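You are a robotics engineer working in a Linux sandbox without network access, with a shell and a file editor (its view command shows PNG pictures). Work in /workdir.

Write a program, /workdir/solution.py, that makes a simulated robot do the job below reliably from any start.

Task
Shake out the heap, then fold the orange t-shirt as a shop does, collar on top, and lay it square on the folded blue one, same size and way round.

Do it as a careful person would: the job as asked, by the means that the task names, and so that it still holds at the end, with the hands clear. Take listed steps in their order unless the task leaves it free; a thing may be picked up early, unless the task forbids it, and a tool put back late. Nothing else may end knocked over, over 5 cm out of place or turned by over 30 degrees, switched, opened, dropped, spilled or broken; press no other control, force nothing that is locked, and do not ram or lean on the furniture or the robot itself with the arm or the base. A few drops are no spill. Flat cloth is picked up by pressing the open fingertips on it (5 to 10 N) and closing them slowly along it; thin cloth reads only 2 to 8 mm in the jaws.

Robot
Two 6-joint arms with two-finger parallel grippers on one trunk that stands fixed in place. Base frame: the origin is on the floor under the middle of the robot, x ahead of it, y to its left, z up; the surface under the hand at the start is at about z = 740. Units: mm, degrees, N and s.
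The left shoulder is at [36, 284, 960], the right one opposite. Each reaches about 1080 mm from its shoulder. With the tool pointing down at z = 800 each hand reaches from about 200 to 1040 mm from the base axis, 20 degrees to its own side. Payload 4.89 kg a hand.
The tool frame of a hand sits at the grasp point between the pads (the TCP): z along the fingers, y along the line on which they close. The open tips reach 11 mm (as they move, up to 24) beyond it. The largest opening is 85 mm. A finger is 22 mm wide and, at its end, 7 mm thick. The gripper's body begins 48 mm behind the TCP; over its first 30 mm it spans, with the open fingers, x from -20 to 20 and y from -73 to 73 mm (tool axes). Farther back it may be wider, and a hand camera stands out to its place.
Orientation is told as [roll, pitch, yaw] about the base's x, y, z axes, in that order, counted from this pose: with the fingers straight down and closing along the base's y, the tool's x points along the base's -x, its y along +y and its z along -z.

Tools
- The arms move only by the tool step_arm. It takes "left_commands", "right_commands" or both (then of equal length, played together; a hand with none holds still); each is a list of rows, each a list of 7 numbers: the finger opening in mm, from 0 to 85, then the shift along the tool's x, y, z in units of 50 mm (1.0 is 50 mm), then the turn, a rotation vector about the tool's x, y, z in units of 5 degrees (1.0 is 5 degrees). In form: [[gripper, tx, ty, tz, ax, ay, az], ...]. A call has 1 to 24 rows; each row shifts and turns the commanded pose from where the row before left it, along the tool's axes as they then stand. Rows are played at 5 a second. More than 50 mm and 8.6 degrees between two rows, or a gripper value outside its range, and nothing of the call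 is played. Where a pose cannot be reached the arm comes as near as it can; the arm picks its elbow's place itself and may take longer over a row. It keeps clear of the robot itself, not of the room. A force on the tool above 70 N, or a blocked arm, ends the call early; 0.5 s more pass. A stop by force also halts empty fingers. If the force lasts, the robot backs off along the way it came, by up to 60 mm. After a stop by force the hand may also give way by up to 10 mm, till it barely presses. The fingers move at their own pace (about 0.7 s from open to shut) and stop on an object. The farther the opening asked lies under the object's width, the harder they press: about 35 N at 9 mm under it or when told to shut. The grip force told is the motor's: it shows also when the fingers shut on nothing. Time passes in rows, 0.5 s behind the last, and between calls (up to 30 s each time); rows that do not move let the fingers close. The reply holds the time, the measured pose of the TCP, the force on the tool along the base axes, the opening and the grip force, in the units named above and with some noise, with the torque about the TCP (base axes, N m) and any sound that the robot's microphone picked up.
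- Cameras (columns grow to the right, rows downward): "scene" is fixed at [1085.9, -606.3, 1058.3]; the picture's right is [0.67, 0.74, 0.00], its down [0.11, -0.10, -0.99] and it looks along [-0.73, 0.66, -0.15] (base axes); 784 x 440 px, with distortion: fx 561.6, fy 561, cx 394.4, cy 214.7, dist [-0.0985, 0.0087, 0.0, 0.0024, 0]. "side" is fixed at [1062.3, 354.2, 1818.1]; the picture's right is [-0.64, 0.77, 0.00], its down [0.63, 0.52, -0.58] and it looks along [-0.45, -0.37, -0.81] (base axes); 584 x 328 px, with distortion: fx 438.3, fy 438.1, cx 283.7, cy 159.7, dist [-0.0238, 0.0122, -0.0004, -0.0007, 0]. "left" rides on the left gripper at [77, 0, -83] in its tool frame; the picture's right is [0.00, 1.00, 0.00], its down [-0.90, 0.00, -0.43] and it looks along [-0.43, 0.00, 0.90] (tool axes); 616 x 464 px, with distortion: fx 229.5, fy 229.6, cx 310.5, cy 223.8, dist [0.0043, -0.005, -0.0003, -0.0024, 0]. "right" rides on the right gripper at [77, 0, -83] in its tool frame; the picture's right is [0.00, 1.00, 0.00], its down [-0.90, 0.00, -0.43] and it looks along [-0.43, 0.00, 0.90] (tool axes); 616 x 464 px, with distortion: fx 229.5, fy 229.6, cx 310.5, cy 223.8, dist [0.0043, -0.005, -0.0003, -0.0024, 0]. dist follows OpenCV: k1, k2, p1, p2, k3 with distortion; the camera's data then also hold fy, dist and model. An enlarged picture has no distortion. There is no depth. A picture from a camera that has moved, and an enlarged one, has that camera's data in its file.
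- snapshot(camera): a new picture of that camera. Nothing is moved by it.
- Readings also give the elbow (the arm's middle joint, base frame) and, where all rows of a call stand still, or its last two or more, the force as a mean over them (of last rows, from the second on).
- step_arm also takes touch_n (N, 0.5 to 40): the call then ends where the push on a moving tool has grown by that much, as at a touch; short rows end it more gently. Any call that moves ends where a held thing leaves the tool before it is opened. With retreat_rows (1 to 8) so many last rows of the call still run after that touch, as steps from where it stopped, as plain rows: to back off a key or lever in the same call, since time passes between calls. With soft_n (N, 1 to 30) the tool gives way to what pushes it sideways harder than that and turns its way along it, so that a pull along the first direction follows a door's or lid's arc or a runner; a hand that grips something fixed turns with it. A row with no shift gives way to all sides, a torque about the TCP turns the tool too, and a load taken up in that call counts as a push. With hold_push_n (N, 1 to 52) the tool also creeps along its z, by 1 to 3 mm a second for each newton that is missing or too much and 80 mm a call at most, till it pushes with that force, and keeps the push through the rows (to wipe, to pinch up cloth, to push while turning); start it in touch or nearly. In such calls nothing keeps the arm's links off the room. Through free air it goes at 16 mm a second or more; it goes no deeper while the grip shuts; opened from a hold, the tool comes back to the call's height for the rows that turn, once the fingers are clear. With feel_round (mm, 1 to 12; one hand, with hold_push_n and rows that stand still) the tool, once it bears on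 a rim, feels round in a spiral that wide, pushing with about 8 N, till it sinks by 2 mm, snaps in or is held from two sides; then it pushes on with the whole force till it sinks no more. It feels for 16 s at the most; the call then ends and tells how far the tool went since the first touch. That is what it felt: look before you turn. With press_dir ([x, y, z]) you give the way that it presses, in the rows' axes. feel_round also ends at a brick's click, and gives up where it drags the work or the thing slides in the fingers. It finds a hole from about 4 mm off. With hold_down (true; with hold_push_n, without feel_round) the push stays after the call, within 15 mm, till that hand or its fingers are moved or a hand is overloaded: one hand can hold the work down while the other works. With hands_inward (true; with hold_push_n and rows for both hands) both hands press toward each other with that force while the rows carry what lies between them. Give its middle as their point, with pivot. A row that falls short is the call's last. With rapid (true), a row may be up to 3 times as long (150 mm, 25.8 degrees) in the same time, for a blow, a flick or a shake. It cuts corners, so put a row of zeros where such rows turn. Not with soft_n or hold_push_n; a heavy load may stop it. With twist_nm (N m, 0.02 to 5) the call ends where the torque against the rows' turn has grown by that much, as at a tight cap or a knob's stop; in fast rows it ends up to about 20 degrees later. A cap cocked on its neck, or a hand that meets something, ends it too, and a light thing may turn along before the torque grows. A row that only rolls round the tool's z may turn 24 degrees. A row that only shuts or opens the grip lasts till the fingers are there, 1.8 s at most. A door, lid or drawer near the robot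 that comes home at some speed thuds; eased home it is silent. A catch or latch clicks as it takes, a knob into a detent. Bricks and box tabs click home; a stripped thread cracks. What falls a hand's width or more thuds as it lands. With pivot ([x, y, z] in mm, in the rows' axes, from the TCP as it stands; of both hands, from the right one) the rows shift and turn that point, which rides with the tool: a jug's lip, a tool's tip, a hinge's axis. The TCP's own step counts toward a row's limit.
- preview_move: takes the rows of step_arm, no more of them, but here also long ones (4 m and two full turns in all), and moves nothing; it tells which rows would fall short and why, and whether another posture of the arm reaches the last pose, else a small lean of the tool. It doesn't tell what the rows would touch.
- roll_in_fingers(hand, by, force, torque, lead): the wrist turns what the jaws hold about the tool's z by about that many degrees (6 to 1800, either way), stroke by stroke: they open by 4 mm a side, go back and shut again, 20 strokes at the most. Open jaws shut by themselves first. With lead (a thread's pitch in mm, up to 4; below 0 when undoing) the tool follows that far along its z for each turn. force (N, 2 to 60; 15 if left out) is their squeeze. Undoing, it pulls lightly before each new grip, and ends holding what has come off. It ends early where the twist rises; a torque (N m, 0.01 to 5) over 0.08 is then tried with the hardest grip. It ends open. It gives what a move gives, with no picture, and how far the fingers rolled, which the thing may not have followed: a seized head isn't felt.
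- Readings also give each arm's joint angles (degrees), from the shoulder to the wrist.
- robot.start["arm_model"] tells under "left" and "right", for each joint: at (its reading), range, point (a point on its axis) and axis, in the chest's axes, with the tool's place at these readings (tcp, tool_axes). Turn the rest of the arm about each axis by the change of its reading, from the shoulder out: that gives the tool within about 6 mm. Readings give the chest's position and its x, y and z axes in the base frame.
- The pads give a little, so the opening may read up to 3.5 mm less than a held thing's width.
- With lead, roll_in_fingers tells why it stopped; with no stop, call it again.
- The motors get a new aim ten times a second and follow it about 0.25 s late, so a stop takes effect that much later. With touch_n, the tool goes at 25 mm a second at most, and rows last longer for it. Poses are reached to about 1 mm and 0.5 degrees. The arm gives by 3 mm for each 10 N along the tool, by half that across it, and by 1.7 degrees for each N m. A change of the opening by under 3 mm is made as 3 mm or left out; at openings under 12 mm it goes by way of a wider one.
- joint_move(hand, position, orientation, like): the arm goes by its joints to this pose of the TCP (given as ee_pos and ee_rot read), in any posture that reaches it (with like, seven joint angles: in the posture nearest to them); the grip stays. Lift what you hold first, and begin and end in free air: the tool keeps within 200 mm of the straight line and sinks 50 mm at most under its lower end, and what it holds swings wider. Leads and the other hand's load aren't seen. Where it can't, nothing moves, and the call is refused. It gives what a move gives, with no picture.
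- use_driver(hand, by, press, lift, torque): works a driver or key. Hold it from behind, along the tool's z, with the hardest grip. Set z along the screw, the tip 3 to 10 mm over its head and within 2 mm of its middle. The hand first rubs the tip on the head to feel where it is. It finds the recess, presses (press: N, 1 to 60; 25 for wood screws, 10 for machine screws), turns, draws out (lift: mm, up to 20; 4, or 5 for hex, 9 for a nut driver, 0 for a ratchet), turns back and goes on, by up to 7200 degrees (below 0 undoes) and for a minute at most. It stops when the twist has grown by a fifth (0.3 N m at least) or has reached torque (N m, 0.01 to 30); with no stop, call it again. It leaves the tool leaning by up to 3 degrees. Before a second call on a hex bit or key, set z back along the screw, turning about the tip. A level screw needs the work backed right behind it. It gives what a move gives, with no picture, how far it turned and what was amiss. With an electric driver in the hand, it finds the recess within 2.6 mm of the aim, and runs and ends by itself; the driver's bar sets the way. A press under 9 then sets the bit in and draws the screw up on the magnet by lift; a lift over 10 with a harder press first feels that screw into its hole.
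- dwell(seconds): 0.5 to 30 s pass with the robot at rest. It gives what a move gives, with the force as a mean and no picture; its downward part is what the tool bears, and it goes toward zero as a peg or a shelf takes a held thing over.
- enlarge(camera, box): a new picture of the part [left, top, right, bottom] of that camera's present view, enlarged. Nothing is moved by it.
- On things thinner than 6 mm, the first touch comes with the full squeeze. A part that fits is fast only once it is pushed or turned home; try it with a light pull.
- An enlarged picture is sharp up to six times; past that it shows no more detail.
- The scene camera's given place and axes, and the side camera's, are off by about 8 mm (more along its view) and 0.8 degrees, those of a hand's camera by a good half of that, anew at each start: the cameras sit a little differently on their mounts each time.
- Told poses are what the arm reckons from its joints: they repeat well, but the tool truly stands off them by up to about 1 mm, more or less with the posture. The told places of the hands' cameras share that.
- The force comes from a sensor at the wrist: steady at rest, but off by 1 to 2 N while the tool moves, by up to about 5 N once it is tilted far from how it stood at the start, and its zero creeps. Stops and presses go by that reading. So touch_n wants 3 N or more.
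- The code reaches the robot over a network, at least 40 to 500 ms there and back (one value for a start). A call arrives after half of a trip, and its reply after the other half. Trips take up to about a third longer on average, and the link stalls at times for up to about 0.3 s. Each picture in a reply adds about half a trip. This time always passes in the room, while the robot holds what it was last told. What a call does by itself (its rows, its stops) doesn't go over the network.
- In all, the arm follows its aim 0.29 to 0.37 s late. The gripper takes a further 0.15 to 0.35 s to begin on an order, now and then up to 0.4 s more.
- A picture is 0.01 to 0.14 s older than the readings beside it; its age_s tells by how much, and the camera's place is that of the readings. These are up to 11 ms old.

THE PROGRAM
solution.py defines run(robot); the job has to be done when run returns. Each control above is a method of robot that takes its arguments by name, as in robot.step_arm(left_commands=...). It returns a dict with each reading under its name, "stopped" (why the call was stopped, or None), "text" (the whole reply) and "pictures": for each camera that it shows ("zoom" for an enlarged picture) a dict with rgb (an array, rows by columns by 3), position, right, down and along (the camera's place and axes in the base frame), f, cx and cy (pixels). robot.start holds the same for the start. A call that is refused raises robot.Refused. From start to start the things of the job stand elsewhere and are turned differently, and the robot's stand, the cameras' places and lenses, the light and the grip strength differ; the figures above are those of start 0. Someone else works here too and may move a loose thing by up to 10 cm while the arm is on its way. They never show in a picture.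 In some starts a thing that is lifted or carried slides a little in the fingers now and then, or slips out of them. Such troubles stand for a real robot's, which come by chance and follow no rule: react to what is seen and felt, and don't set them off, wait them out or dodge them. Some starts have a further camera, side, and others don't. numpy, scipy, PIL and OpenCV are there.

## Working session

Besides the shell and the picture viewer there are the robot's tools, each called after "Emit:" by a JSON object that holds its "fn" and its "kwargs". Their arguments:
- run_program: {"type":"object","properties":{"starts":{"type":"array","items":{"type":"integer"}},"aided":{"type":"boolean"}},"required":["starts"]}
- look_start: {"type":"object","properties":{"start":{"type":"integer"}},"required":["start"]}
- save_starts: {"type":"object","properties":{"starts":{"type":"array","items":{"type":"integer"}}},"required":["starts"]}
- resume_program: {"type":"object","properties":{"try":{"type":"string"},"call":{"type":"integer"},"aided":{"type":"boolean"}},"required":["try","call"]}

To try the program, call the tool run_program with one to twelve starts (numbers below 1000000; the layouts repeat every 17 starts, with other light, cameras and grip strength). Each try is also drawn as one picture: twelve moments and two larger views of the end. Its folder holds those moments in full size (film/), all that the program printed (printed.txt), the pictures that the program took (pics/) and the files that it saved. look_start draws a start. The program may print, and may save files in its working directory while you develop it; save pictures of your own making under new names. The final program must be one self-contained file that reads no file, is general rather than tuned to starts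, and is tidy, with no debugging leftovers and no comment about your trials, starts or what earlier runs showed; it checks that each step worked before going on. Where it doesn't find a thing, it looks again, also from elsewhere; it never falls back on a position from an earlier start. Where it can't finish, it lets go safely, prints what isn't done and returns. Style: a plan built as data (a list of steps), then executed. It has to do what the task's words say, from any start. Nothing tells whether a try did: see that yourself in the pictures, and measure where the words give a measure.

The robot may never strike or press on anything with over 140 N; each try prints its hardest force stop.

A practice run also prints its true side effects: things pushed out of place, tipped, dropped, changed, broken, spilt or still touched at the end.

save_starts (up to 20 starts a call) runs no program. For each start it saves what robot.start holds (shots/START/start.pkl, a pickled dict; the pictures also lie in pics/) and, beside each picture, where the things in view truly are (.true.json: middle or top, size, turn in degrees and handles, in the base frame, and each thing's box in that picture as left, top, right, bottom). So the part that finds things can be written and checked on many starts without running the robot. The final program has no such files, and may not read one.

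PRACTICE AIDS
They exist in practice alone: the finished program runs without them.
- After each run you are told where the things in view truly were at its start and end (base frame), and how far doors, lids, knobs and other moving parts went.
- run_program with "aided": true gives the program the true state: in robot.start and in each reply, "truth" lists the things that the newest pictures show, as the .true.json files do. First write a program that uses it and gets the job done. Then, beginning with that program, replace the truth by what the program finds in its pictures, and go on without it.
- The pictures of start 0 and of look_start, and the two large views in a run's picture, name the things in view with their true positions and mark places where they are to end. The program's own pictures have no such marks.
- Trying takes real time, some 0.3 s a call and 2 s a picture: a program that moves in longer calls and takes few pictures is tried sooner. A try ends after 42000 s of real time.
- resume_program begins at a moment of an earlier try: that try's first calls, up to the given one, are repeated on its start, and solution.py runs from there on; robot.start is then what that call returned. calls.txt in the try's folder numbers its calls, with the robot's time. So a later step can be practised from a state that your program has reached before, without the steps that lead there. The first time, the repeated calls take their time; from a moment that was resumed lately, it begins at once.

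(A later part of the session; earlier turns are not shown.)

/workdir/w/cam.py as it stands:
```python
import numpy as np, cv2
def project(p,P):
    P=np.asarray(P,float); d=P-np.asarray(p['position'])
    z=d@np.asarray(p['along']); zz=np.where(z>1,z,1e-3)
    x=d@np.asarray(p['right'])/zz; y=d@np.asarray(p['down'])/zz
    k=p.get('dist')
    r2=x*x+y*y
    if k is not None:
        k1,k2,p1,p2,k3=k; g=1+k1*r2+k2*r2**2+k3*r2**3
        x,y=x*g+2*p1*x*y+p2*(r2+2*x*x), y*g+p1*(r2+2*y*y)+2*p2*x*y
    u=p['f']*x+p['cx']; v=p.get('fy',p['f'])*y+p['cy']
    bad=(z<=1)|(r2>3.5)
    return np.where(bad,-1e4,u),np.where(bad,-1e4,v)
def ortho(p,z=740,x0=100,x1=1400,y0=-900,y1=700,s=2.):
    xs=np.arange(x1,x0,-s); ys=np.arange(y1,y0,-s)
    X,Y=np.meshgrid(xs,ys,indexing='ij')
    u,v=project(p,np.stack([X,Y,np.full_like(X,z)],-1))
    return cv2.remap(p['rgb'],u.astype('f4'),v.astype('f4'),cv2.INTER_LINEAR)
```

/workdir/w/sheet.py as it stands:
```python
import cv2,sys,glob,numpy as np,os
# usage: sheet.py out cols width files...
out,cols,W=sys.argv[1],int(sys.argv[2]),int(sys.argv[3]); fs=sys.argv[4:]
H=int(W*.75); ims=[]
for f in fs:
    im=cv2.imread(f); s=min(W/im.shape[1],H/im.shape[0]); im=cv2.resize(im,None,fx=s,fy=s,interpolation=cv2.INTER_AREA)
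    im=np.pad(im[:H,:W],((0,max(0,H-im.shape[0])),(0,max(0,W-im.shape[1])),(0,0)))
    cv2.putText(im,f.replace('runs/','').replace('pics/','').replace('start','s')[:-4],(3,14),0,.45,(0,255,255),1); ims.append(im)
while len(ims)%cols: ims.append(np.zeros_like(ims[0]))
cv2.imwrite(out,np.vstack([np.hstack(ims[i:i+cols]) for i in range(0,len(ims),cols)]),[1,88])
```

View /workdir/w/o.jpg

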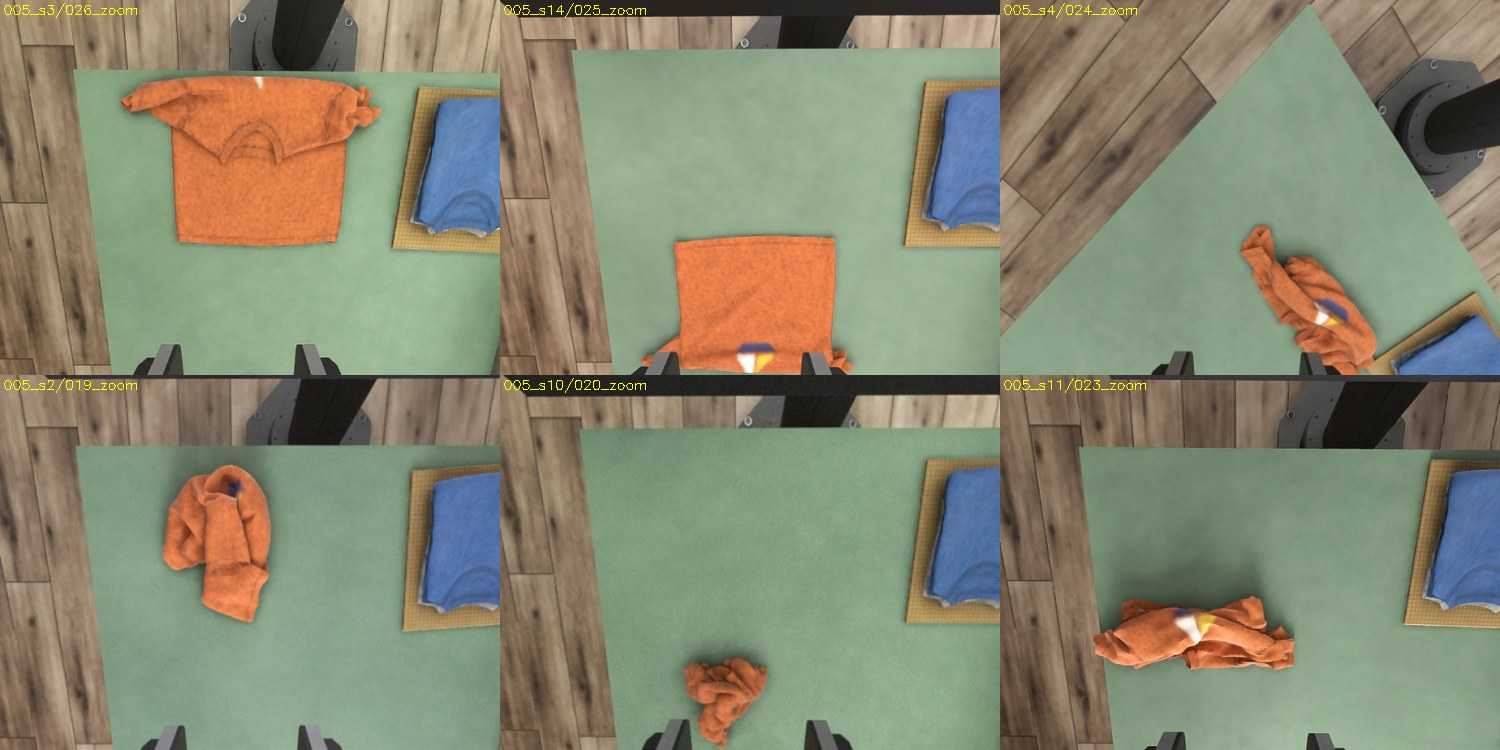

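View /workdir/w/o2.jpg

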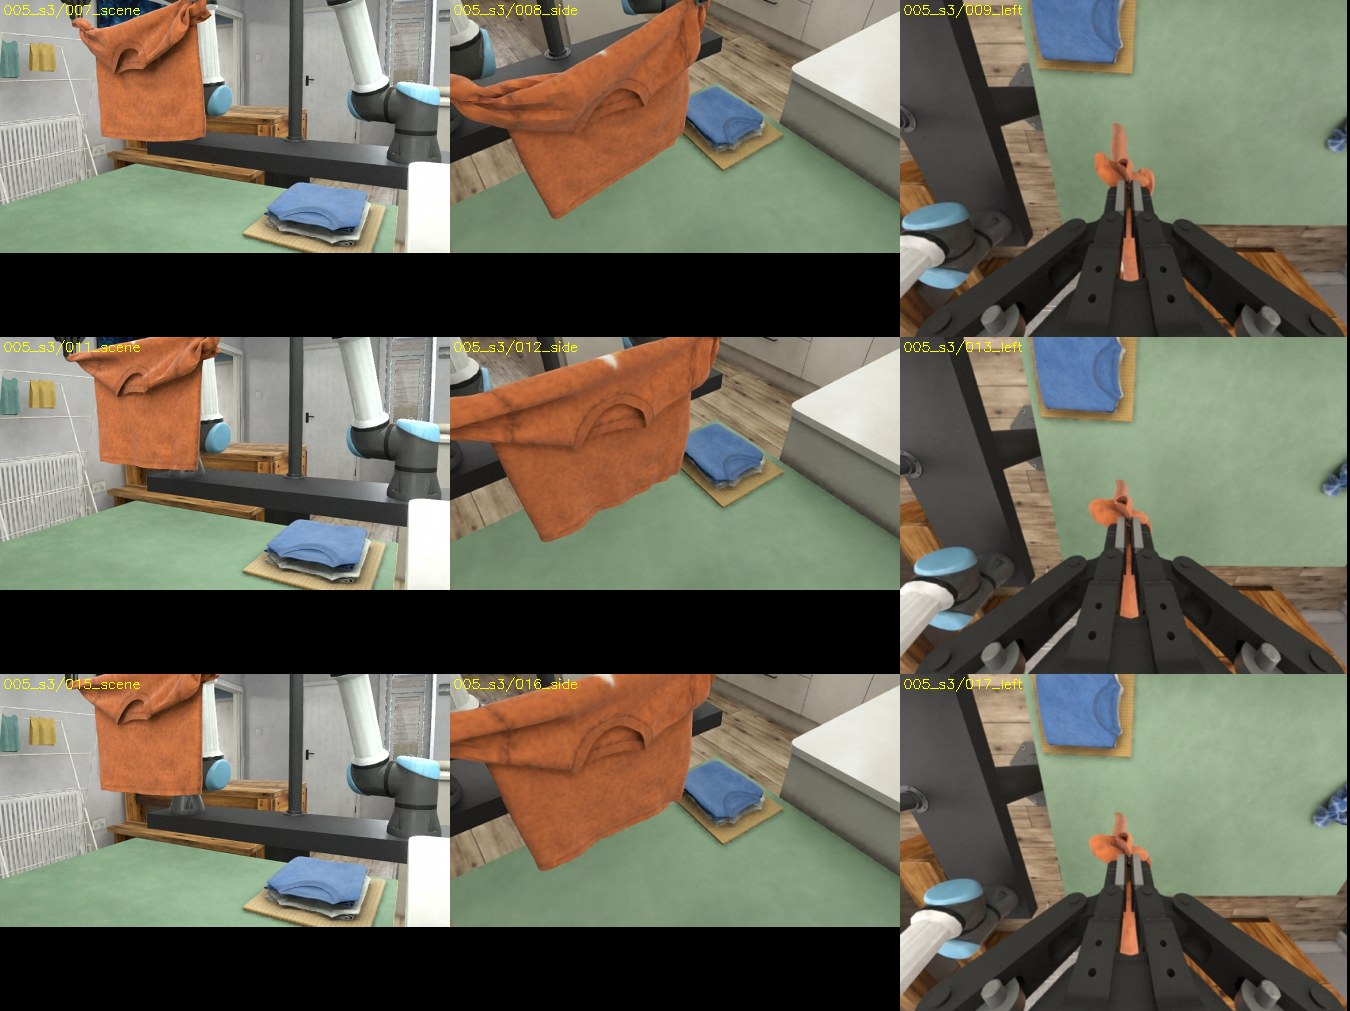

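```bash
cd /workdir; for s in 10 14; do tail -n +5 runs/005_start$s/log.txt | cut -c1-150 | grep -v '^    l' | head -28; done; python3 w/sheet.py w/o2.jpg 3 450 $(ls runs/005_start2/pics/*.png | grep -v 000_ | head -6) $(ls runs/005_start10/pics/*.png | grep -v 000_ | head -3)
```

```text
one
[down] wall 29 t 6.5 
    r [583.9, -184.9, 763.6] [-0.3, 0.0, 90.0] F [0.4, -0.1, 7.6] w 45.9 1.4
    T [[477, -65, 741], [550, -73, 741], [583, -184, 741], [518, 9, 741]] neck [633, -117, 745] open 0.21 top 851.0
[shut] wall 113 t 10.1 
    r [584.6, -184.8, 765.9] [-0.3, 0.0, 89.8] F [2.1, -0.8, 13.3] w 4.1 32.7
    T [[477, -65, 741], [550, -73, 741], [584, -183, 753], [518, 9, 741]] neck [633, -117, 745] open 0.2 top 850.0
[up] wall 194 t 13.9 
    r [455.7, -221.0, 1414.7] [0.2, 0.9, 0.2] F [0.0, 0.0, -1.2] w 3.5 33.0
    T [[396, -191, 931], [462, -347, 1100], [458, -221, 1402], [514, -239, 947]] neck [491, -136, 1183] open 0.14 top 1409.0
[shake] wall 265 t 17.5 
    r [450.3, -220.0, 1421.1] [-0.1, -0.1, -0.3] F [0.1, 0.2, -0.6] w 3.5 32.4
    T [[424, -173, 933], [411, -227, 1085], [453, -220, 1408], [500, -229, 953]] neck [455, -138, 1190] open 0.1 top 1415.0
[lay] wall 316 t 20.5 
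    r [651.0, -220.3, 1358.3] [-0.2, -0.4, -0.1] F [-0.1, -1.0, -0.1] w 3.5 32.8
    T [[632, -160, 872], [607, -208, 1024], [653, -220, 1346], [685, -232, 890]] neck [656, -136, 1128] open 0.1 top 1353.0
[open] wall 351 t 22.7 
    r [650.8, -220.1, 1358.2] [-0.2, -0.3, 0.0] F [0.7, -0.6, 0.3] w 45.1 0.1
    T [[636, -180, 742], [625, -270, 741], [614, -198, 780], [744, -231, 741]] neck [646, -148, 744] open 0.15 top 859.0
[top] wall 369 t 24.2 
    r [550.0, -169.8, 1290.2] [0.0, 10.0, -0.1] F [0.2, -0.3, 0.5] w 45.1 0.0
    T [[636, -180, 742], [625, -270, 741], [614, -198, 780], [744, -231, 741]] neck [646, -148, 744] open 0.15 top 859.0
hem
[down] wall 43 t 6.1 
    r [591.7, -194.8, 759.5] [-0.3, -0.1, 104.9] F [-0.3, -0.1, 5.2] w 60.8 1.1
    T [[493, -69, 741], [565, -82, 741], [591, -195, 741], [539, 2, 741]] neck [645, -132, 745] open 0.21 top 851.0
[shut] wall 287 t 13.7 
    r [591.8, -194.5, 765.2] [-0.4, -0.2, 104.9] F [0.5, 0.3, 9.7] w 6.0 8.5
    T [[494, -68, 741], [565, -82, 741], [591, -196, 747], [540, 3, 749]] neck [645, -133, 745] open 0.18 top 850.0
[up] wall 359 t 16.8 
    r [533.3, -357.0, 1227.3] [0.4, 0.5, 89.9] F [0.2, 0.3, -0.5] w 4.8 32.0
    T [[537, -12, 933], [519, -286, 957], [532, -358, 1210], [531, 20, 1204]] neck [544, -162, 1087] open 0.17 top 1225.0
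[stretch] wall 421 t 19.3 stopped in row 5 (left hand): the force on the tool changed by as much as was asked; the c
    r [532.4, -387.0, 1227.8] [0.4, 0.5, 89.9] F [0.1, 1.9, -0.5] w 4.8 32.0
    T [[521, -19, 945], [519, -310, 975], [531, -388, 1210], [531, 49, 1206]] neck [534, -161, 1106] open 0.14 top 1225.0
[shake] wall 469 t 21.8 
    r [529.6, -383.3, 1249.9] [0.0, -0.2, 90.1] F [-0.4, 1.4, -0.6] w 4.8 31.6
    T [[516, -15, 967], [516, -312, 993], [528, -384, 1232], [530, 46, 1232]] neck [536, -160, 1127] open 0.14 top 1247.0
[lay] wall 584 t 27.1 
    r [779.5, -383.6, 775.0] [0.0, -0.2, 90.1] F [-0.5, 1.1, -0.1] w 4.8 32.3
    T [[516, -4, 742], [534, -314, 746], [779, -384, 758], [781, 45, 757]] neck [688, -154, 742] open 0.63 top 773.0
[open] wall 606 t 28.7 
    r [779.7, -383.6, 774.6] [0.1, -0.2, 90.1] F [-0.6, -0.3, 0.3] w 44.9 0.1
    T [[524, -2, 742], [532, -315, 745], [776, -386, 750], [791, 32, 759]] neck [687, -161, 742] open 0.64 top 772.0
[top] wall 628 t 34.3 
    r [549.8, -170.8, 1290.3] [0.1, 9.8, -0.2] F [-0.7, -0.4, 0.6] w 44.9 0.1
    T [[524, -2, 742], [532, -315, 745], [776, -386, 750], [792, 32, 758]] neck [687, -161, 742] open 0.64 top 772.0
```

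View /workdir/w/o2.jpg

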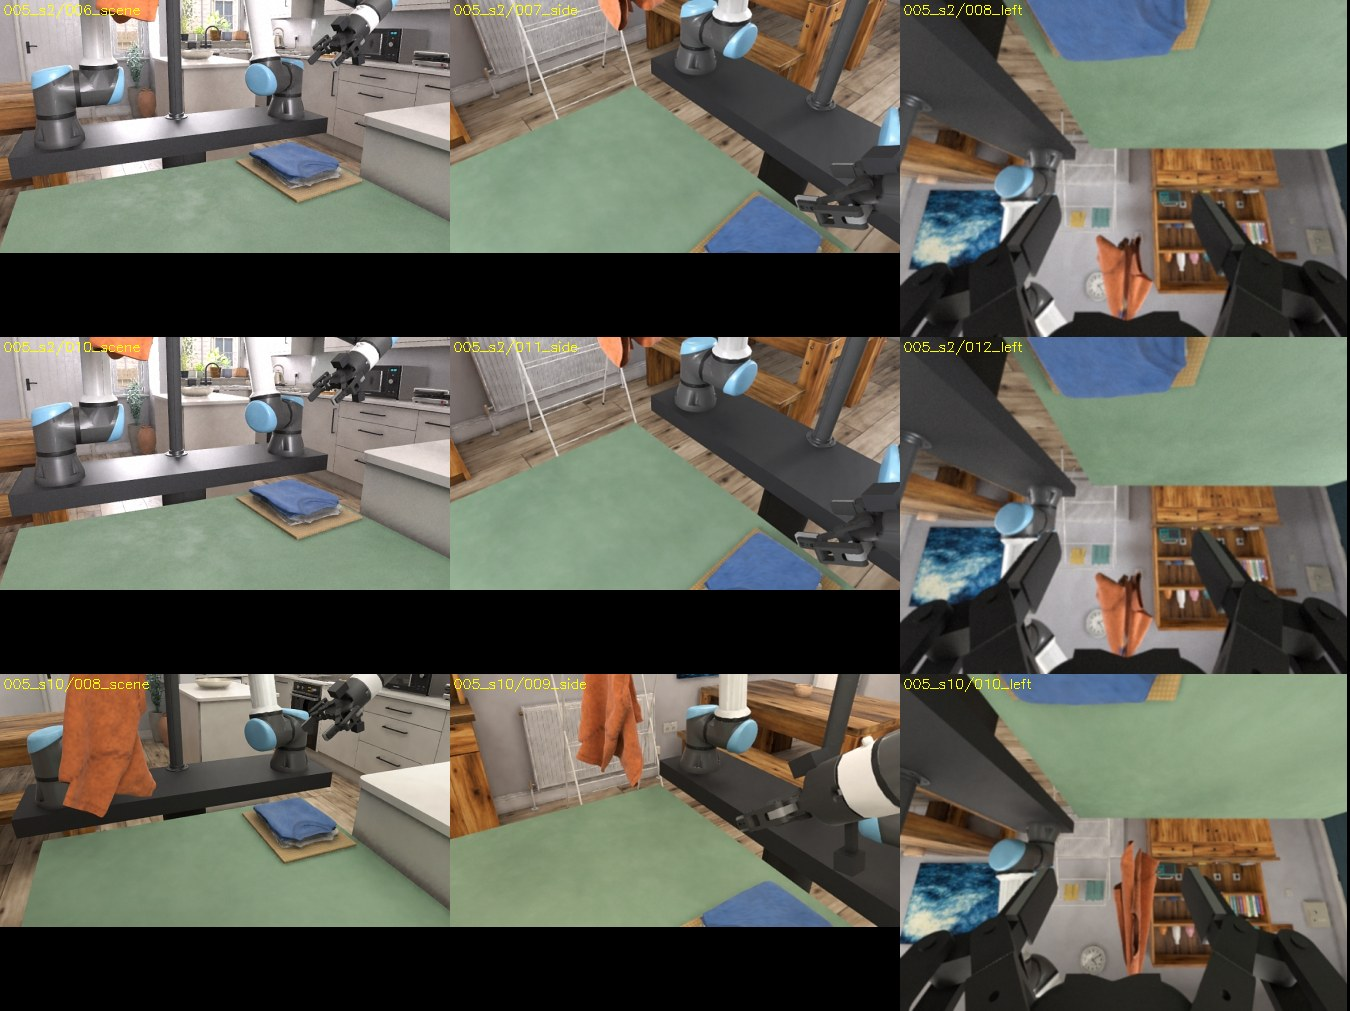

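View /workdir/runs/005_start3/pics/026_zoom.png

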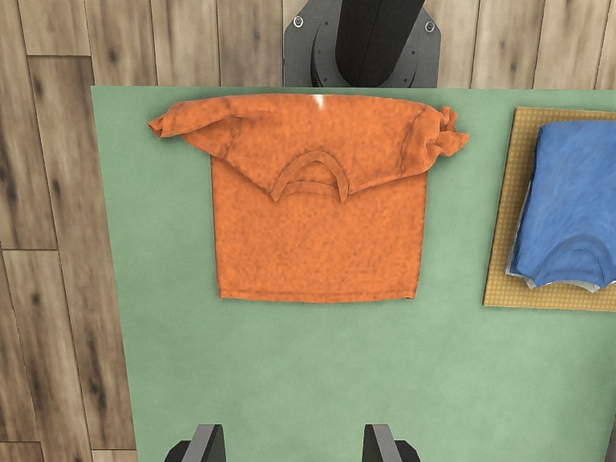

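```bash
cd /workdir; cat >> w/cam.py <<'E'
import json
def load(f):
    p=json.load(open(f[:-4]+'.json')); p['rgb']=cv2.imread(f)[:,:,::-1].copy()
    if 'dist' not in p: p['dist']=None
    return p
def grid(im,x1,y1,s,step=50):
    H,W=im.shape[:2]
    for x in range(-500,1600,step):
        r=int((x1-x)/s)
        if 0<=r<H: cv2.line(im,(0,r),(8,r),(255,255,0),1); cv2.putText(im,str(x),(10,r+4),0,.35,(255,255,0),1)
        for y in range(-1000,1000,step):
            c=int((y1-y)/s)
            if 0<=r<H and 0<=c<W: cv2.circle(im,(c,r),1,(255,255,255),-1)
    for y in range(-1000,1000,step):
        c=int((y1-y)/s)
        if 0<=c<W: cv2.putText(im,str(y),(c-12,12),0,.35,(255,255,0),1)
    return im
E
python3 - <<'E'
import sys; sys.path.insert(0,'w')
from cam import *
p=load('runs/005_start3/pics/026_zoom.png'); print({k:v for k,v in p.items() if k!='rgb'})
im=ortho(p,743,280,700,-470,380,.7); grid(im,700,380,.7)
for x,y in [[604, 10], [603, -302], [362, -379], [381, 49],[447,-160]]: cv2.circle(im,(int((380-y)/.7),int((700-x)/.7)),4,(0,0,255),1)
cv2.imwrite('w/o.jpg',im[:,:,::-1])
E
```

```text
{'position': [558.4, -170.1, 1385.0], 'right': [0.0011, 1.0, -0.0038], 'down': [0.9624, 0.0, 0.2715], 'along': [0.2715, -0.0038, -0.9624], 'f': 389.8, 'cx': 306.1, 'cy': 383.1, 'age_s': 0.031, 'dist': None}
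```

View /workdir/w/o.jpg

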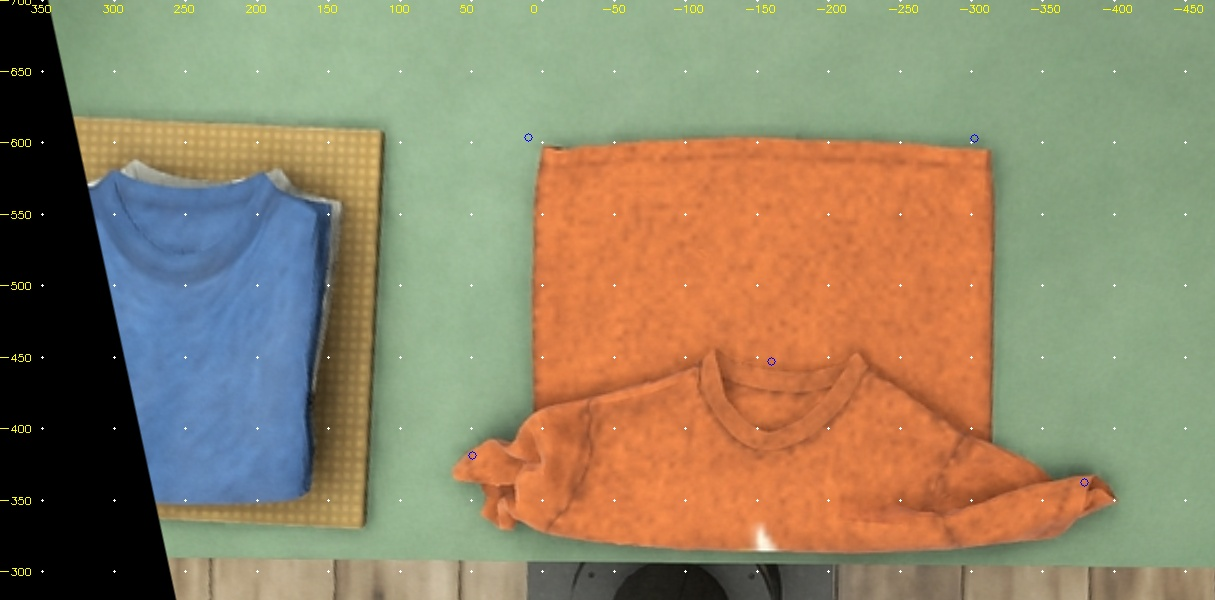

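```bash
cd /workdir; cat > w/lib.py <<'E'
import time
import numpy as np
import cv2
from scipy.spatial.transform import Rotation as Rot

HANDS = ("left", "right")
UP = np.array([0.0, 0.0, 1.0])
TIP = 24.0
BASE = {"left": np.array([60., 420, 960]), "right": np.array([60., -420, 960])}
TZ = 740.


def P(*a):
    return np.array(a, float)


def unit(v):
    return v / max(np.linalg.norm(v), 1e-9)


def heading(v):
    return float(np.degrees(np.arctan2(v[1], v[0])))


def along(deg):
    return P(np.cos(np.radians(deg)), np.sin(np.radians(deg)))


def wrap(a, period=360.0):
    return (a + period / 2) % period - period / 2


def tool(yaw=0.0, pitch=0.0, roll=0.0):
    return Rot.from_euler("xyz", [roll, pitch, yaw], degrees=True).as_matrix() @ np.diag([-1.0, 1.0, -1.0])


def lean(R, toward, deg):
    """Lean the tool so that its fingers point toward a horizontal direction."""
    return Rot.from_rotvec(np.radians(deg) * unit(P(toward[1], -toward[0], 0))).as_matrix() @ R


def tip(w):
    return 24.0 - 57.0 * (1 - np.sqrt(1 - ((w / 2 - 6) / 57.0) ** 2))


def stretch(h, p, R):
    """Distance from shoulder to wrist for finger tips at p."""
    w = p - (242 + TIP) * R[:, 2] - BASE[h]
    d = max(np.hypot(w[0], w[1]), 128)
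    a = np.arctan2(w[1], w[0]) + np.arcsin(127 / d) * (1 if h == "left" else -1)
    n = P(-np.sin(a), np.cos(a), 0)
    c = w - 100 * unit(np.cross(R[:, 2], n))
    return float(np.linalg.norm(c - (c @ n) * n))


def fit(h, p, R, limit=800):
    for deg in range(0, 61):
        S = lean(R, p - BASE[h], deg)
        if stretch(h, p, S) <= limit:
            return S
    return S


class Bot:
    def __init__(self, robot):
        self.robot = robot
        self.r = robot.start
        self.grip = {h: (85.0 if self.r[h + "_grip_width"] > 80 else 0.0 if self.r[h + "_grip_width"] < 15 else self.r[h + "_grip_width"]) for h in HANDS}
        self.aim = {h: self.measured(h) for h in HANDS}
        self.want = {h: self.aim[h][1] for h in HANDS}
        self.t0 = time.time()

    def measured(self, h):
        a = self.r[h + "_ee_rot"]
        R = tool(a[2], a[1], a[0])
        return P(*self.r[h + "_ee_pos"]) + TIP * R[:, 2], R

    def pos(self, h):
        return self.aim[h][0].copy()

    def log(self, tag):
        r = self.r
        out = f"[{tag}] wall {time.time()-self.t0:.0f} t {r['time_s']} {(r.get('stopped') or '')[:90]}\n"
        for h in HANDS:
            out += f"    {h[0]} {np.round(self.measured(h)[0]).astype(int).tolist()} {np.round(r[h + '_ee_rot']).astype(int).tolist()} F {np.round(r[h + '_wrist_force']).astype(int).tolist()} w {r[h + '_grip_width']} {r[h + '_finger_force']}"
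        out += "\n"
        t = self.truth()
        if t:
            out += f"    T {np.array(t['own_corners']).astype(int).tolist()} neck {np.array(t['neck']).astype(int).tolist()} open {t['lies_open']} top {t['top_z']}\n"
        open('log.txt', 'a').write(out)

    def note(self, *a):
        open('log.txt', 'a').write(' '.join(str(x) for x in a) + '\n')

    def truth(self, name='orange'):
        for t in self.r.get('truth') or []:
            if t['name'].startswith(name):
                return t

    def play(self, poses, **kw):
        rows = {}
        for h, seq in poses.items():
            p, R = self.aim[h]
            p = p - TIP * R[:, 2]
            out = []
            for q, S, g in seq:
                q = q - TIP * S[:, 2]
                out.append([g, *(R.T @ (q - p) / 50.0), *(Rot.from_matrix(R.T @ S).as_rotvec(degrees=True) / 5.0)])
                p, R = q, S
            rows[h + "_commands"] = [[float(v) for v in o] for o in out]
        self.r = self.robot.step_arm(**rows, **kw)
        ok = not self.r.get('stopped')
        for h, seq in poses.items():
            self.grip[h] = seq[-1][2]
            self.aim[h] = seq[-1][:2]
            if np.linalg.norm(self.measured(h)[0] - self.aim[h][0]) > 12:
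                ok = False
        if not ok:
            self.note('!!', self.r['text'][:60], [l for l in self.r['text'].split('\n') if 'row' in l])
            for h in poses:
                self.aim[h] = self.measured(h)
        return ok

    def move(self, paths, step=48.0, turn=8.4, **kw):
        """paths: hand -> list of (p, R, grip[, step]) way points, passed together; None keeps a value."""
        cur = {h: (self.aim[h][0], self.want[h], self.grip[h]) for h in paths}
        last = dict(self.aim)
        seq = {h: [] for h in paths}
        rapid = kw.get('rapid', False)
        for i in range(len(next(iter(paths.values())))):
            legs = {}; st = step
            for h in paths:
                q, S, g, *more = paths[h][i]
                st = more[0] if more else st
                p, R, g0 = cur[h]
                cur[h] = (p if q is None else P(*q), R if S is None else S, g0 if g is None else g)
                legs[h] = (p, R, Rot.from_matrix(R.T @ cur[h][1]).as_rotvec())
            for n in range(1, 200):
                new = {}; good = True
                for h, (p, R, w) in legs.items():
                    new[h] = []; a, A = last[h]
                    for k in range(1, n + 1):
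                        q = p + (cur[h][0] - p) * k / n
                        S = fit(h, q, R @ Rot.from_rotvec(w * k / n).as_matrix())
                        if np.linalg.norm(q - TIP * S[:, 2] - a + TIP * A[:, 2]) > st or np.degrees(Rot.from_matrix(A.T @ S).magnitude()) > turn * (3 if rapid else 1):
                            good = False; break
                        new[h].append((q, S, cur[h][2])); a, A = q, S
                    if not good: break
                if good: break
            for h in paths:
                seq[h] += new[h]; last[h] = new[h][-1][:2]
        for h in paths:
            self.want[h] = cur[h][1]
        n = len(next(iter(seq.values())))
        for i in range(0, n, 24):
            if not self.play({h: s[i:i + 24] for h, s in seq.items()}, **kw):
                return False
        return True

    def snap(self, cam):
        return self.robot.snapshot(camera=cam)['pictures'][cam]

    def width(self, h):
        return self.r[h + '_grip_width']


def at(p, z):
    return P(p[0], p[1], TZ + z)


def pinch(b, spots, w=40, press=1.0, high=130):
    ok = b.move({h: [(at(p, high), tool(y), w, 140), (at(p, 35), None, w, 60), (at(p, 10), None, w, 48), (at(p, tip(w) - TIP - press), None, w, 48), (at(p, -press), None, 0, 48), (None, None, 0)] for h, (p, y) in spots.items()}, rapid=True)
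    b.log('pinch')
    return all(b.width(h) > 1 for h in spots)


def top(b, h, c, zoom=True):
    o = 'left' if h == 'right' else 'right'
    park = P(400, 330 if o == 'left' else -520, 1100)
    b.move({h: [(b.pos(h) + 60 * UP, None, 85), (P(c[0] + 40, c[1], 1240), tool(0, 10), 85)], o: [(b.pos(o) + 60 * UP, None, 85), (park, tool(0), 85)]}, step=140, rapid=True)
    b.log('top')
    b.robot.enlarge(camera=h, box=[150, 10, 470, 270])
E
cat > w/e4.py <<'E'

def open_up(b, cy, x0):
    T = b.truth(); oc = np.array(T['own_corners'])
    l, r = oc[3], oc[2]
    a = heading(r - l)
    pinch(b, {'left': (l, a), 'right': (r, a + 180)}, w=35, high=150)
    X = x0 + 200
    def go(*w, **kw):
        return b.move({h: [(P(q[0], cy + s * q[2], TZ + q[1]), tool(-90 * s), q[3] if len(q) > 3 else 0, *q[4:]) for q in w] for h, s in (('left', 1), ('right', -1))}, **kw)
    go((X, 400, 195), step=80, rapid=True); b.log('up')
    half = 205
    go((X, 450, half), (X, 340, half), (X, 340, half), (X, 450, half), (X, 450, half), (X, 340, half), (X, 340, half), (X, 420, half), step=140, rapid=True); b.log('shake')
    go((x0 + 300, 330, half), (x0 + 100, 120, half), (x0, 12, half), (x0, 12, half, 45), (x0, 60, half + 20, 45)); b.log('lay')


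def frame(b):
    T = b.truth(); oc = np.array(T['own_corners'])[:, :2]
    o = (oc[0] + oc[1]) / 2
    v = unit(oc[0] - oc[1]); u = P(-v[1], v[0])
    if u @ (P(*T['neck'][:2]) - o) < 0: u = -u
    if v[1] < 0: v = -v
    b.note('   frame', np.round(o), round(heading(u)), 'uv', [np.round([(q - o) @ u, (q - o) @ v]).astype(int).tolist() for q in [*oc, P(*T['neck'][:2])]])
    return o, u, v, oc


def arc(a, c, z0=0, z1=10, k=0.8, n=6):
    d = np.linalg.norm(c - a)
    return [at(a + (c - a) * (1 - np.cos(t)) / 2, k * d / 2 * np.sin(t) + z0 + (z1 - z0) * t / np.pi) for t in np.linspace(0, np.pi, n + 1)[1:]]


def carry(b, jobs, k=0.8, z1=10, w=30):
    """jobs: hand -> (from, to, R at end)"""
    paths = {}
    for h, (a, c, R1) in jobs.items():
        R0 = b.want[h]; R1 = R0 if R1 is None else R1
        pts = arc(a, c, z1=z1, k=k); rv = Rot.from_matrix(R0.T @ R1).as_rotvec()
        paths[h] = [(q, R0 @ Rot.from_rotvec(rv * (i + 1) / len(pts)).as_matrix(), 0) for i, q in enumerate(pts)]
        paths[h] += [(None, None, w), (pts[-1] - 40 * R1[:, 2], None, w), (pts[-1] - 40 * R1[:, 2] + 50 * UP, None, w)]
    b.move(paths); b.log('carry')


def run(robot):
    b = Bot(robot)
    b.log('start')
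    key = {(692, 298): 4, (624, 243): 3, (534, 173): 2, (595, 181): 10, (549, 111): 11, (517, 217): 14}[tuple(np.round(b.r['left_ee_pos'][:2]).astype(int))]
    cy = {4: -170, 3: -170, 2: -220, 10: -170, 11: -320, 14: -170}[key]
    edge = {4: 415, 3: 310, 2: 265, 10: 230, 11: 250, 14: 230}[key]
    shoulders = key in (2, 10)
    open_up(b, cy, edge + (70 if not shoulders else 220))
    top(b, 'right', (edge + 280, cy))
    o, u, v, oc = frame(b)
    S = (('left', 1), ('right', -1))
    def go(*w, yaw=90, **kw):
        return b.move({h: [(P(q[0], cy + s * q[2], TZ + q[1]), tool(-yaw * s), q[3] if len(q) > 3 else 0, *q[4:]) for q in w] for h, s in S}, **kw)
    if not shoulders:
        yaw = {4: 90, 3: 90, 11: 0, 14: 45}[key]
        ins = {90: (26, 15), 0: (15, 26), 45: (24, 24)}[yaw]
        pinch(b, {h: (o + ins[0] * u + s * (156 - ins[1]) * v, heading(-u) - s * yaw) for h, s in S}, w=35)
        half = 156 - ins[1] - (0 if yaw == 90 else 14 if yaw == 0 else 8)
        xh = edge + 480
        if key != 3:
            go((edge + 200, 470, half), yaw=yaw, step=70, rapid=True); b.log('up'); b.snap('scene'); b.snap('side')
            go((edge + 80, 430, half), (xh - 110, 110, half), (xh, 8, half), (xh, 8, half, 35), (xh + 15, 60, half, 35), yaw=yaw); b.log('lay')
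        else:
            go((edge + 250, 200, half), (edge + 150, 330, half), (xh - 50, 100, half), (xh + 60, 8, half), (xh + 60, 8, half, 35), (xh + 75, 60, half, 35), yaw=yaw); b.log('lay')
    else:
        n = P(*b.truth()['neck'][:2])
        lat = 110 if key == 2 else 140
        pinch(b, {h: (n + (38 if key == 2 else 50) * u + s * lat * v, heading(-u) - s * 90) for h, s in S}, w=25, press=-2.5 if key == 2 else 0)
        go((edge + 250, 470, lat), step=70, rapid=True); b.log('up'); b.snap('scene'); b.snap('side')
        go((edge + 450, 400, lat), (edge + 170, 110, lat), (edge + 60, 8, lat), (edge + 60, 8, lat, 35), (edge + 50, 60, lat, 35)); b.log('lay')
    top(b, 'right', (edge + 280, cy))
    o, u, v, oc = frame(b)
    def sleeves(inner):
        for h, s in S:
            t = max(oc[2:], key=lambda q: s * (q - o) @ v)
            a = t - s * v * 20 - u * 35 if not inner else o + 300 * u + s * 165 * v
            c = a - 2 * s * v * (s * (a - o) @ v - 88)
            pinch(b, {h: (a, heading(-u) - s * 90)}, w=30)
            carry(b, {h: (a, c, lean(b.want[h], -s * v, 20))})
            b.move({h: [(b.pos(h) + P(*(s * v * 200), 50), None, None)]}, step=140, rapid=True)
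    def hems():
        for h, s in S:
            a = o + 25 * u + s * 143 * v
            c = a - 2 * s * v * (143 - 88)
            pinch(b, {h: (a, heading(-u) - s * 90)}, w=30)
            carry(b, {h: (a, c, lean(b.want[h], -s * v, 20))})
            b.move({h: [(b.pos(h) + P(*(s * v * 200), 50), None, None)]}, step=140, rapid=True)
    sleeves(key in (3, 11, 2))
    top(b, 'right', (edge + 280, cy)); frame(b)
E
cat w/lib.py w/e4.py > solution.py
```

```text
(no output)
```

Emit:
{"fn": "run_program", "kwargs": {"starts": [4,3,2,10,11,14], "aided": true}}

```text
start 4: the program ran to its end; ended at 50 s after 21 calls; force stops 0; side effects: none; picture: runs/006_start4/film.png
truly, at the start (base frame, mm): orange t-shirt middle [776.0, -64.0, 772.0], its own corners (two of the hem, then the upper outer ends) [[698.0, -78.0, 741.0], [769.0, -62.0, 741.0], [836.0, -157.0, 741.0], [713.0, 6.0, 741.0]], the middle of its top edge [862.0, -77.0, 745.0], 20% lying open; folded blue t-shirt middle [581.0, 248.0, 779.0], turned -91.0 degrees; folded white t-shirt middle [591.0, 250.0, 758.0], turned -94.0 degrees; wicker mat middle [586.0, 252.0, 744.0], turned -92.0 degrees; coffee mill crank middle [1070.0, 496.0, 1023.0], turned to -0.0 degrees (shut 0.0, open 360.0)
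truly, at the end (base frame, mm): orange t-shirt middle [704.0, -154.0, 750.0], its own corners (two of the hem, then the upper outer ends) [[892.0, 1.0, 742.0], [870.0, -310.0, 741.0], [672.0, -231.0, 746.0], [648.0, -36.0, 746.0]], the middle of its top edge [514.0, -184.0, 742.0], 62% lying open; folded blue t-shirt middle [581.0, 248.0, 779.0], turned -91.0 degrees; folded white t-shirt middle [591.0, 250.0, 758.0], turned -94.0 degrees; wicker mat middle [586.0, 252.0, 744.0], turned -92.0 degrees
truly, parts that move: coffee mill crank turns from 0 (shut) to 360 (open) degrees: -0 at the start, -0 to -0 on the way, -0 at the end

start 3: the program ran to its end; ended at 51 s after 18 calls; force stops 0; side effects: none; picture: runs/006_start3/film.png
truly, at the start (base frame, mm): orange t-shirt middle [626.0, -50.0, 772.0], its own corners (two of the hem, then the upper outer ends) [[547.0, -45.0, 741.0], [620.0, -46.0, 741.0], [663.0, -154.0, 741.0], [581.0, 33.0, 741.0]], the middle of its top edge [707.0, -83.0, 745.0], 20% lying open; folded blue t-shirt middle [474.0, 240.0, 779.0], turned -91.0 degrees; folded white t-shirt middle [484.0, 242.0, 758.0], turned -94.0 degrees; wicker mat middle [479.0, 244.0, 744.0], turned -92.0 degrees; coffee mill crank middle [970.0, 496.0, 1023.0], turned to -0.0 degrees (shut 0.0, open 360.0)
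truly, at the end (base frame, mm): orange t-shirt middle [643.0, -171.0, 751.0], its own corners (two of the hem, then the upper outer ends) [[830.0, -12.0, 742.0], [820.0, -320.0, 742.0], [553.0, -259.0, 747.0], [567.0, -105.0, 774.0]], the middle of its top edge [457.0, -174.0, 742.0], 52% lying open; folded blue t-shirt middle [474.0, 240.0, 779.0], turned -91.0 degrees; folded white t-shirt middle [484.0, 242.0, 758.0], turned -94.0 degrees; wicker mat middle [479.0, 244.0, 744.0], turned -92.0 degrees
truly, parts that move: coffee mill crank turns from 0 (shut) to 360 (open) degrees: -0 at the start, -0 to -0 on the way, -0 at the end

start 2: the program ran to its end; ended at 51 s after 21 calls; force stops 0; side effects: none; picture: runs/006_start2/film.png
truly, at the start (base frame, mm): orange t-shirt middle [621.0, -122.0, 772.0], its own corners (two of the hem, then the upper outer ends) [[542.0, -116.0, 741.0], [615.0, -118.0, 741.0], [656.0, -227.0, 741.0], [578.0, -38.0, 741.0]], the middle of its top edge [701.0, -156.0, 745.0], 21% lying open; folded blue t-shirt middle [429.0, 191.0, 779.0], turned -85.0 degrees; folded white t-shirt middle [441.0, 198.0, 758.0], turned -87.0 degrees; wicker mat middle [434.0, 196.0, 744.0], turned -86.0 degrees
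truly, at the end (base frame, mm): orange t-shirt middle [476.0, -213.0, 753.0], its own corners (two of the hem, then the upper outer ends) [[639.0, -53.0, 743.0], [658.0, -340.0, 742.0], [403.0, -228.0, 780.0], [434.0, -183.0, 784.0]], the middle of its top edge [318.0, -214.0, 745.0], 51% lying open; folded blue t-shirt middle [429.0, 191.0, 779.0], turned -85.0 degrees; folded white t-shirt middle [441.0, 198.0, 758.0], turned -87.0 degrees; wicker mat middle [434.0, 196.0, 744.0], turned -86.0 degrees

start 10: the program ran to its end; ended at 52 s after 21 calls; force stops 0; side effects: none; picture: runs/006_start10/film.png
truly, at the start (base frame, mm): orange t-shirt middle [556.0, -78.0, 772.0], its own corners (two of the hem, then the upper outer ends) [[477.0, -65.0, 741.0], [550.0, -73.0, 741.0], [583.0, -185.0, 741.0], [518.0, 9.0, 741.0]], the middle of its top edge [633.0, -117.0, 745.0], 21% lying open; folded blue t-shirt middle [395.0, 245.0, 779.0], turned -89.0 degrees; folded white t-shirt middle [405.0, 249.0, 758.0], turned -91.0 degrees; wicker mat middle [400.0, 250.0, 744.0], turned -90.0 degrees; coffee mill crank middle [870.0, 496.0, 1023.0], turned to -0.0 degrees (shut 0.0, open 360.0)
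truly, at the end (base frame, mm): orange t-shirt middle [418.0, -140.0, 753.0], its own corners (two of the hem, then the upper outer ends) [[591.0, -29.0, 748.0], [611.0, -267.0, 743.0], [361.0, -208.0, 756.0], [388.0, -81.0, 771.0]], the middle of its top edge [341.0, -176.0, 746.0], 47% lying open; folded blue t-shirt middle [395.0, 245.0, 779.0], turned -89.0 degrees; folded white t-shirt middle [405.0, 249.0, 758.0], turned -91.0 degrees; wicker mat middle [400.0, 250.0, 744.0], turned -90.0 degrees
truly, parts that move: coffee mill crank turns from 0 (shut) to 360 (open) degrees: -0 at the start, -0 to -0 on the way, -0 at the end

start 11: the program ran to its end; ended at 53 s after 21 calls; force stops 0; side effects: none; picture: runs/006_start11/film.png
truly, at the start (base frame, mm): orange t-shirt middle [603.0, -207.0, 772.0], its own corners (two of the hem, then the upper outer ends) [[523.0, -207.0, 741.0], [596.0, -203.0, 741.0], [647.0, -308.0, 741.0], [552.0, -127.0, 741.0]], the middle of its top edge [685.0, -233.0, 745.0], 21% lying open; folded blue t-shirt middle [415.0, 95.0, 779.0], turned -90.0 degrees; folded white t-shirt middle [425.0, 97.0, 758.0], turned -93.0 degrees; wicker mat middle [420.0, 99.0, 744.0], turned -91.0 degrees; coffee mill crank middle [920.0, 346.0, 1023.0], turned to -0.0 degrees (shut 0.0, open 360.0)
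truly, at the end (base frame, mm): orange t-shirt middle [508.0, -322.0, 751.0], its own corners (two of the hem, then the upper outer ends) [[690.0, -171.0, 743.0], [678.0, -477.0, 743.0], [454.0, -341.0, 755.0], [440.0, -299.0, 758.0]], the middle of its top edge [320.0, -332.0, 742.0], 48% lying open; folded blue t-shirt middle [415.0, 95.0, 779.0], turned -90.0 degrees; folded white t-shirt middle [425.0, 97.0, 758.0], turned -93.0 degrees; wicker mat middle [420.0, 99.0, 744.0], turned -91.0 degrees
truly, parts that move: coffee mill crank turns from 0 (shut) to 360 (open) degrees: -0 at the start, -0 to -0 on the way, -0 at the end

start 14: the program ran to its end; ended at 43 s after 21 calls; force stops 0; side effects: none; picture: runs/006_start14/film.png
truly, at the start (base frame, mm): orange t-shirt middle [570.0, -87.0, 772.0], its own corners (two of the hem, then the upper outer ends) [[493.0, -69.0, 741.0], [565.0, -82.0, 741.0], [591.0, -195.0, 741.0], [539.0, 2.0, 741.0]], the middle of its top edge [645.0, -132.0, 745.0], 20% lying open; folded blue t-shirt middle [395.0, 245.0, 779.0], turned -89.0 degrees; folded white t-shirt middle [405.0, 249.0, 758.0], turned -91.0 degrees; wicker mat middle [400.0, 250.0, 744.0], turned -90.0 degrees
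truly, at the end (base frame, mm): orange t-shirt middle [520.0, -262.0, 750.0], its own corners (two of the hem, then the upper outer ends) [[616.0, -75.0, 752.0], [741.0, -319.0, 742.0], [454.0, -358.0, 742.0], [513.0, -185.0, 747.0]], the middle of its top edge [349.0, -262.0, 742.0], 58% lying open; folded blue t-shirt middle [395.0, 245.0, 779.0], turned -89.0 degrees; folded white t-shirt middle [405.0, 249.0, 758.0], turned -91.0 degrees; wicker mat middle [400.0, 250.0, 744.0], turned -90.0 degrees
```

```bash
cd /workdir; cat > w/tops.py <<'E'
import sys,glob; sys.path.insert(0,'w')
from cam import *
# usage: tops.py run size [first last] : ortho crops centred on the orange cloth, one row per start
run=sys.argv[1]; N=int(sys.argv[2]); sl=slice(*[int(a) if a!='_' else None for a in sys.argv[3:5]]) if len(sys.argv)>3 else slice(None)
span=float(sys.argv[5]) if len(sys.argv)>5 else 620
rows=[]
for d in sorted(glob.glob(f'runs/{run}_*')):
    ims=[]
    for f in sorted(glob.glob(d+'/pics/*zoom.png'))[sl]:
        p=load(f); c=ortho(p,745,100,1200,-900,700,5.).astype(int)
        m=(c[...,0]>1.55*c[...,1])&(c[...,0]>2.3*c[...,2])&(c[...,0]>120)
        n,l,st,ce=cv2.connectedComponentsWithStats(m.astype('u1'))
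        if n>1:
            k=1+np.argmax(st[1:,4]); x=1200-5*(st[k,1]+st[k,3]/2); y=700-5*(st[k,0]+st[k,2]/2)
        else: x,y=600,0
        im=cv2.resize(ortho(p,745,x-span/2,x+span/2,y-span/2,y+span/2,span/N/1.5),(N,N),interpolation=cv2.INTER_AREA)
        cv2.putText(im,d.split('start')[-1]+':'+f.split('/')[-1][:3],(2,14),0,.5,(255,255,0),1); ims.append(im)
    if ims: rows.append(ims)
n=max(map(len,rows)); rows=[r+[np.zeros((N,N,3),'u1')]*(n-len(r)) for r in rows]
img=np.hstack([np.vstack(r) for r in rows]) if n<=len(rows) else np.vstack([np.hstack(r) for r in rows])
cv2.imwrite('w/o.jpg',img[:,:,::-1],[1,90])
E
python3 w/tops.py 006 300; grep -H "!!\|frame" runs/006*/log.txt | cut -c10-200; grep -v "^    T" runs/006_start4/log.txt | cut -c1-150 | head -24
```

```text
start10/log.txt:   frame [ 706. -149.] 179 uv [[0, 154], [0, -154], [256, -225], [237, 190], [149, -13]]
start10/log.txt:!! time_s: 31.1
start10/log.txt:   frame [ 640. -118.] -172 uv [[0, 156], [0, -156], [318, -186], [271, 165], [282, -4]]
start10/log.txt:   frame [ 601. -148.] -175 uv [[0, 119], [0, -119], [244, -40], [207, 85], [261, -6]]
start11/log.txt:   frame [ 571. -300.] 177 uv [[0, 158], [0, -158], [243, -230], [247, 177], [144, -11]]
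start11/log.txt:   frame [ 744. -320.] 180 uv [[0, 146], [0, -146], [305, -147], [306, 154], [426, -5]]
start11/log.txt:   frame [ 684. -324.] 178 uv [[0, 153], [0, -153], [229, -26], [245, 15], [363, -22]]
start14/log.txt:!! time_s: 10.8
start14/log.txt:   frame [ 545. -142.] 178 uv [[0, 158], [0, -158], [208, -225], [240, 188], [148, -6]]
start14/log.txt:   frame [ 714. -184.] -171 uv [[0, 135], [0, -135], [296, -76], [256, 205], [390, 74]]
start14/log.txt:   frame [ 678. -197.] -153 uv [[0, 137], [0, -137], [273, -41], [142, 86], [323, 92]]
start2/log.txt:   frame [ 748. -192.] -180 uv [[0, 154], [0, -154], [258, -228], [247, 184], [148, -14]]
start2/log.txt:   frame [ 690. -198.] -173 uv [[0, 140], [0, -140], [276, -134], [247, 181], [380, 30]]
start2/log.txt:   frame [ 648. -196.] -176 uv [[0, 144], [0, -144], [247, -15], [213, 28], [331, 4]]
start3/log.txt:   frame [ 631. -148.] 178 uv [[0, 154], [0, -154], [264, -223], [241, 179], [147, -10]]
start3/log.txt:   frame [ 860. -164.] -179 uv [[0, 153], [0, -153], [302, -242], [299, 215], [395, -6]]
start3/log.txt:   frame [ 825. -166.] 178 uv [[0, 154], [0, -154], [269, -102], [260, 53], [368, -20]]
start4/log.txt:   frame [ 738. -147.] 178 uv [[0, 158], [0, -158], [252, -226], [241, 179], [147, -11]]
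start4/log.txt:   frame [ 904. -164.] 177 uv [[0, 155], [0, -155], [267, -166], [286, 145], [396, -29]]
start4/log.txt:   frame [ 881. -154.] 176 uv [[0, 156], [0, -156], [203, -91], [241, 102], [364, -55]]
[start] wall 0 t 0.0 
    l [692, 298, 998] [0, 0, 0] F [0, 0, 0] w 85.3 0.1    r [530, -182, 1086] [0, 0, 0] F [0, 0, 0] w 85.3 0.1
[pinch] wall 45 t 3.1 
    l [713, 4, 744] [0, -1, -53] F [-2, -1, 10] w 4.1 25.2    r [837, -156, 744] [-1, 0, 127] F [1, 1, 8] w 3.7 25.6
[up] wall 173 t 6.0 
    l [685, 26, 1140] [0, 0, -90] F [0, 0, 0] w 3.7 25.8    r [685, -365, 1139] [0, 0, 90] F [0, 0, 0] w 3.1 25.7
[shake] wall 384 t 9.5 
    l [685, 35, 1160] [0, 0, -90] F [0, -1, 0] w 3.7 26.0    r [685, -375, 1159] [0, 0, 90] F [0, 1, -1] w 3.1 26.2
[lay] wall 540 t 15.1 
    l [484, 55, 800] [0, 0, -90] F [0, 0, 0] w 44.9 0.1    r [485, -395, 800] [0, 0, 90] F [0, 0, 0] w 44.9 0.2
[top] wall 550 t 17.2 
    l [400, 330, 1099] [0, 0, 0] F [0, 0, 0] w 84.7 0.0    r [734, -170, 1239] [5, -3, 0] F [-1, 0, -1] w 84.7 0.2
   frame [ 738. -147.] 178 uv [[0, 158], [0, -158], [252, -226], [241, 179], [147, -11]]
[pinch] wall 595 t 20.1 
    l [718, -6, 742] [0, 0, -92] F [1, 0, 7] w 3.1 25.7    r [706, -287, 742] [0, 0, 88] F [0, 0, 10] w 3.7 25.8
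[up] wall 683 t 22.4 
    l [614, -29, 1210] [0, 0, -90] F [0, 0, -1] w 3.1 26.1    r [614, -312, 1209] [0, 0, 90] F [0, 0, 0] w 3.7 25.6
[lay] wall 804 t 27.9 
    l [910, -28, 799] [12, -6, -90] F [0, 0, 0] w 35.4 0.0    r [910, -311, 799] [0, 0, 90] F [0, 0, 0] w 35.7 0.1
[top] wall 816 t 30.8 
    l [399, 330, 1099] [0, 0, 0] F [0, 0, 0] w 85.3 0.1    r [735, -171, 1238] [5, -3, 0] F [0, 0, 0] w 85.3 0.0
   frame [ 904. -164.] 177 uv [[0, 155], [0, -155], [267, -166], [286, 145], [396, -29]]
[pinch] wall 869 t 34.3 
    l [659, -27, 743] [0, 0, -93] F [-2, -1, 11] w 3.1 26.0    r [735, -171, 1239] [5, -3, 0] F [0, 0, 0] w 85.3 0.1
```

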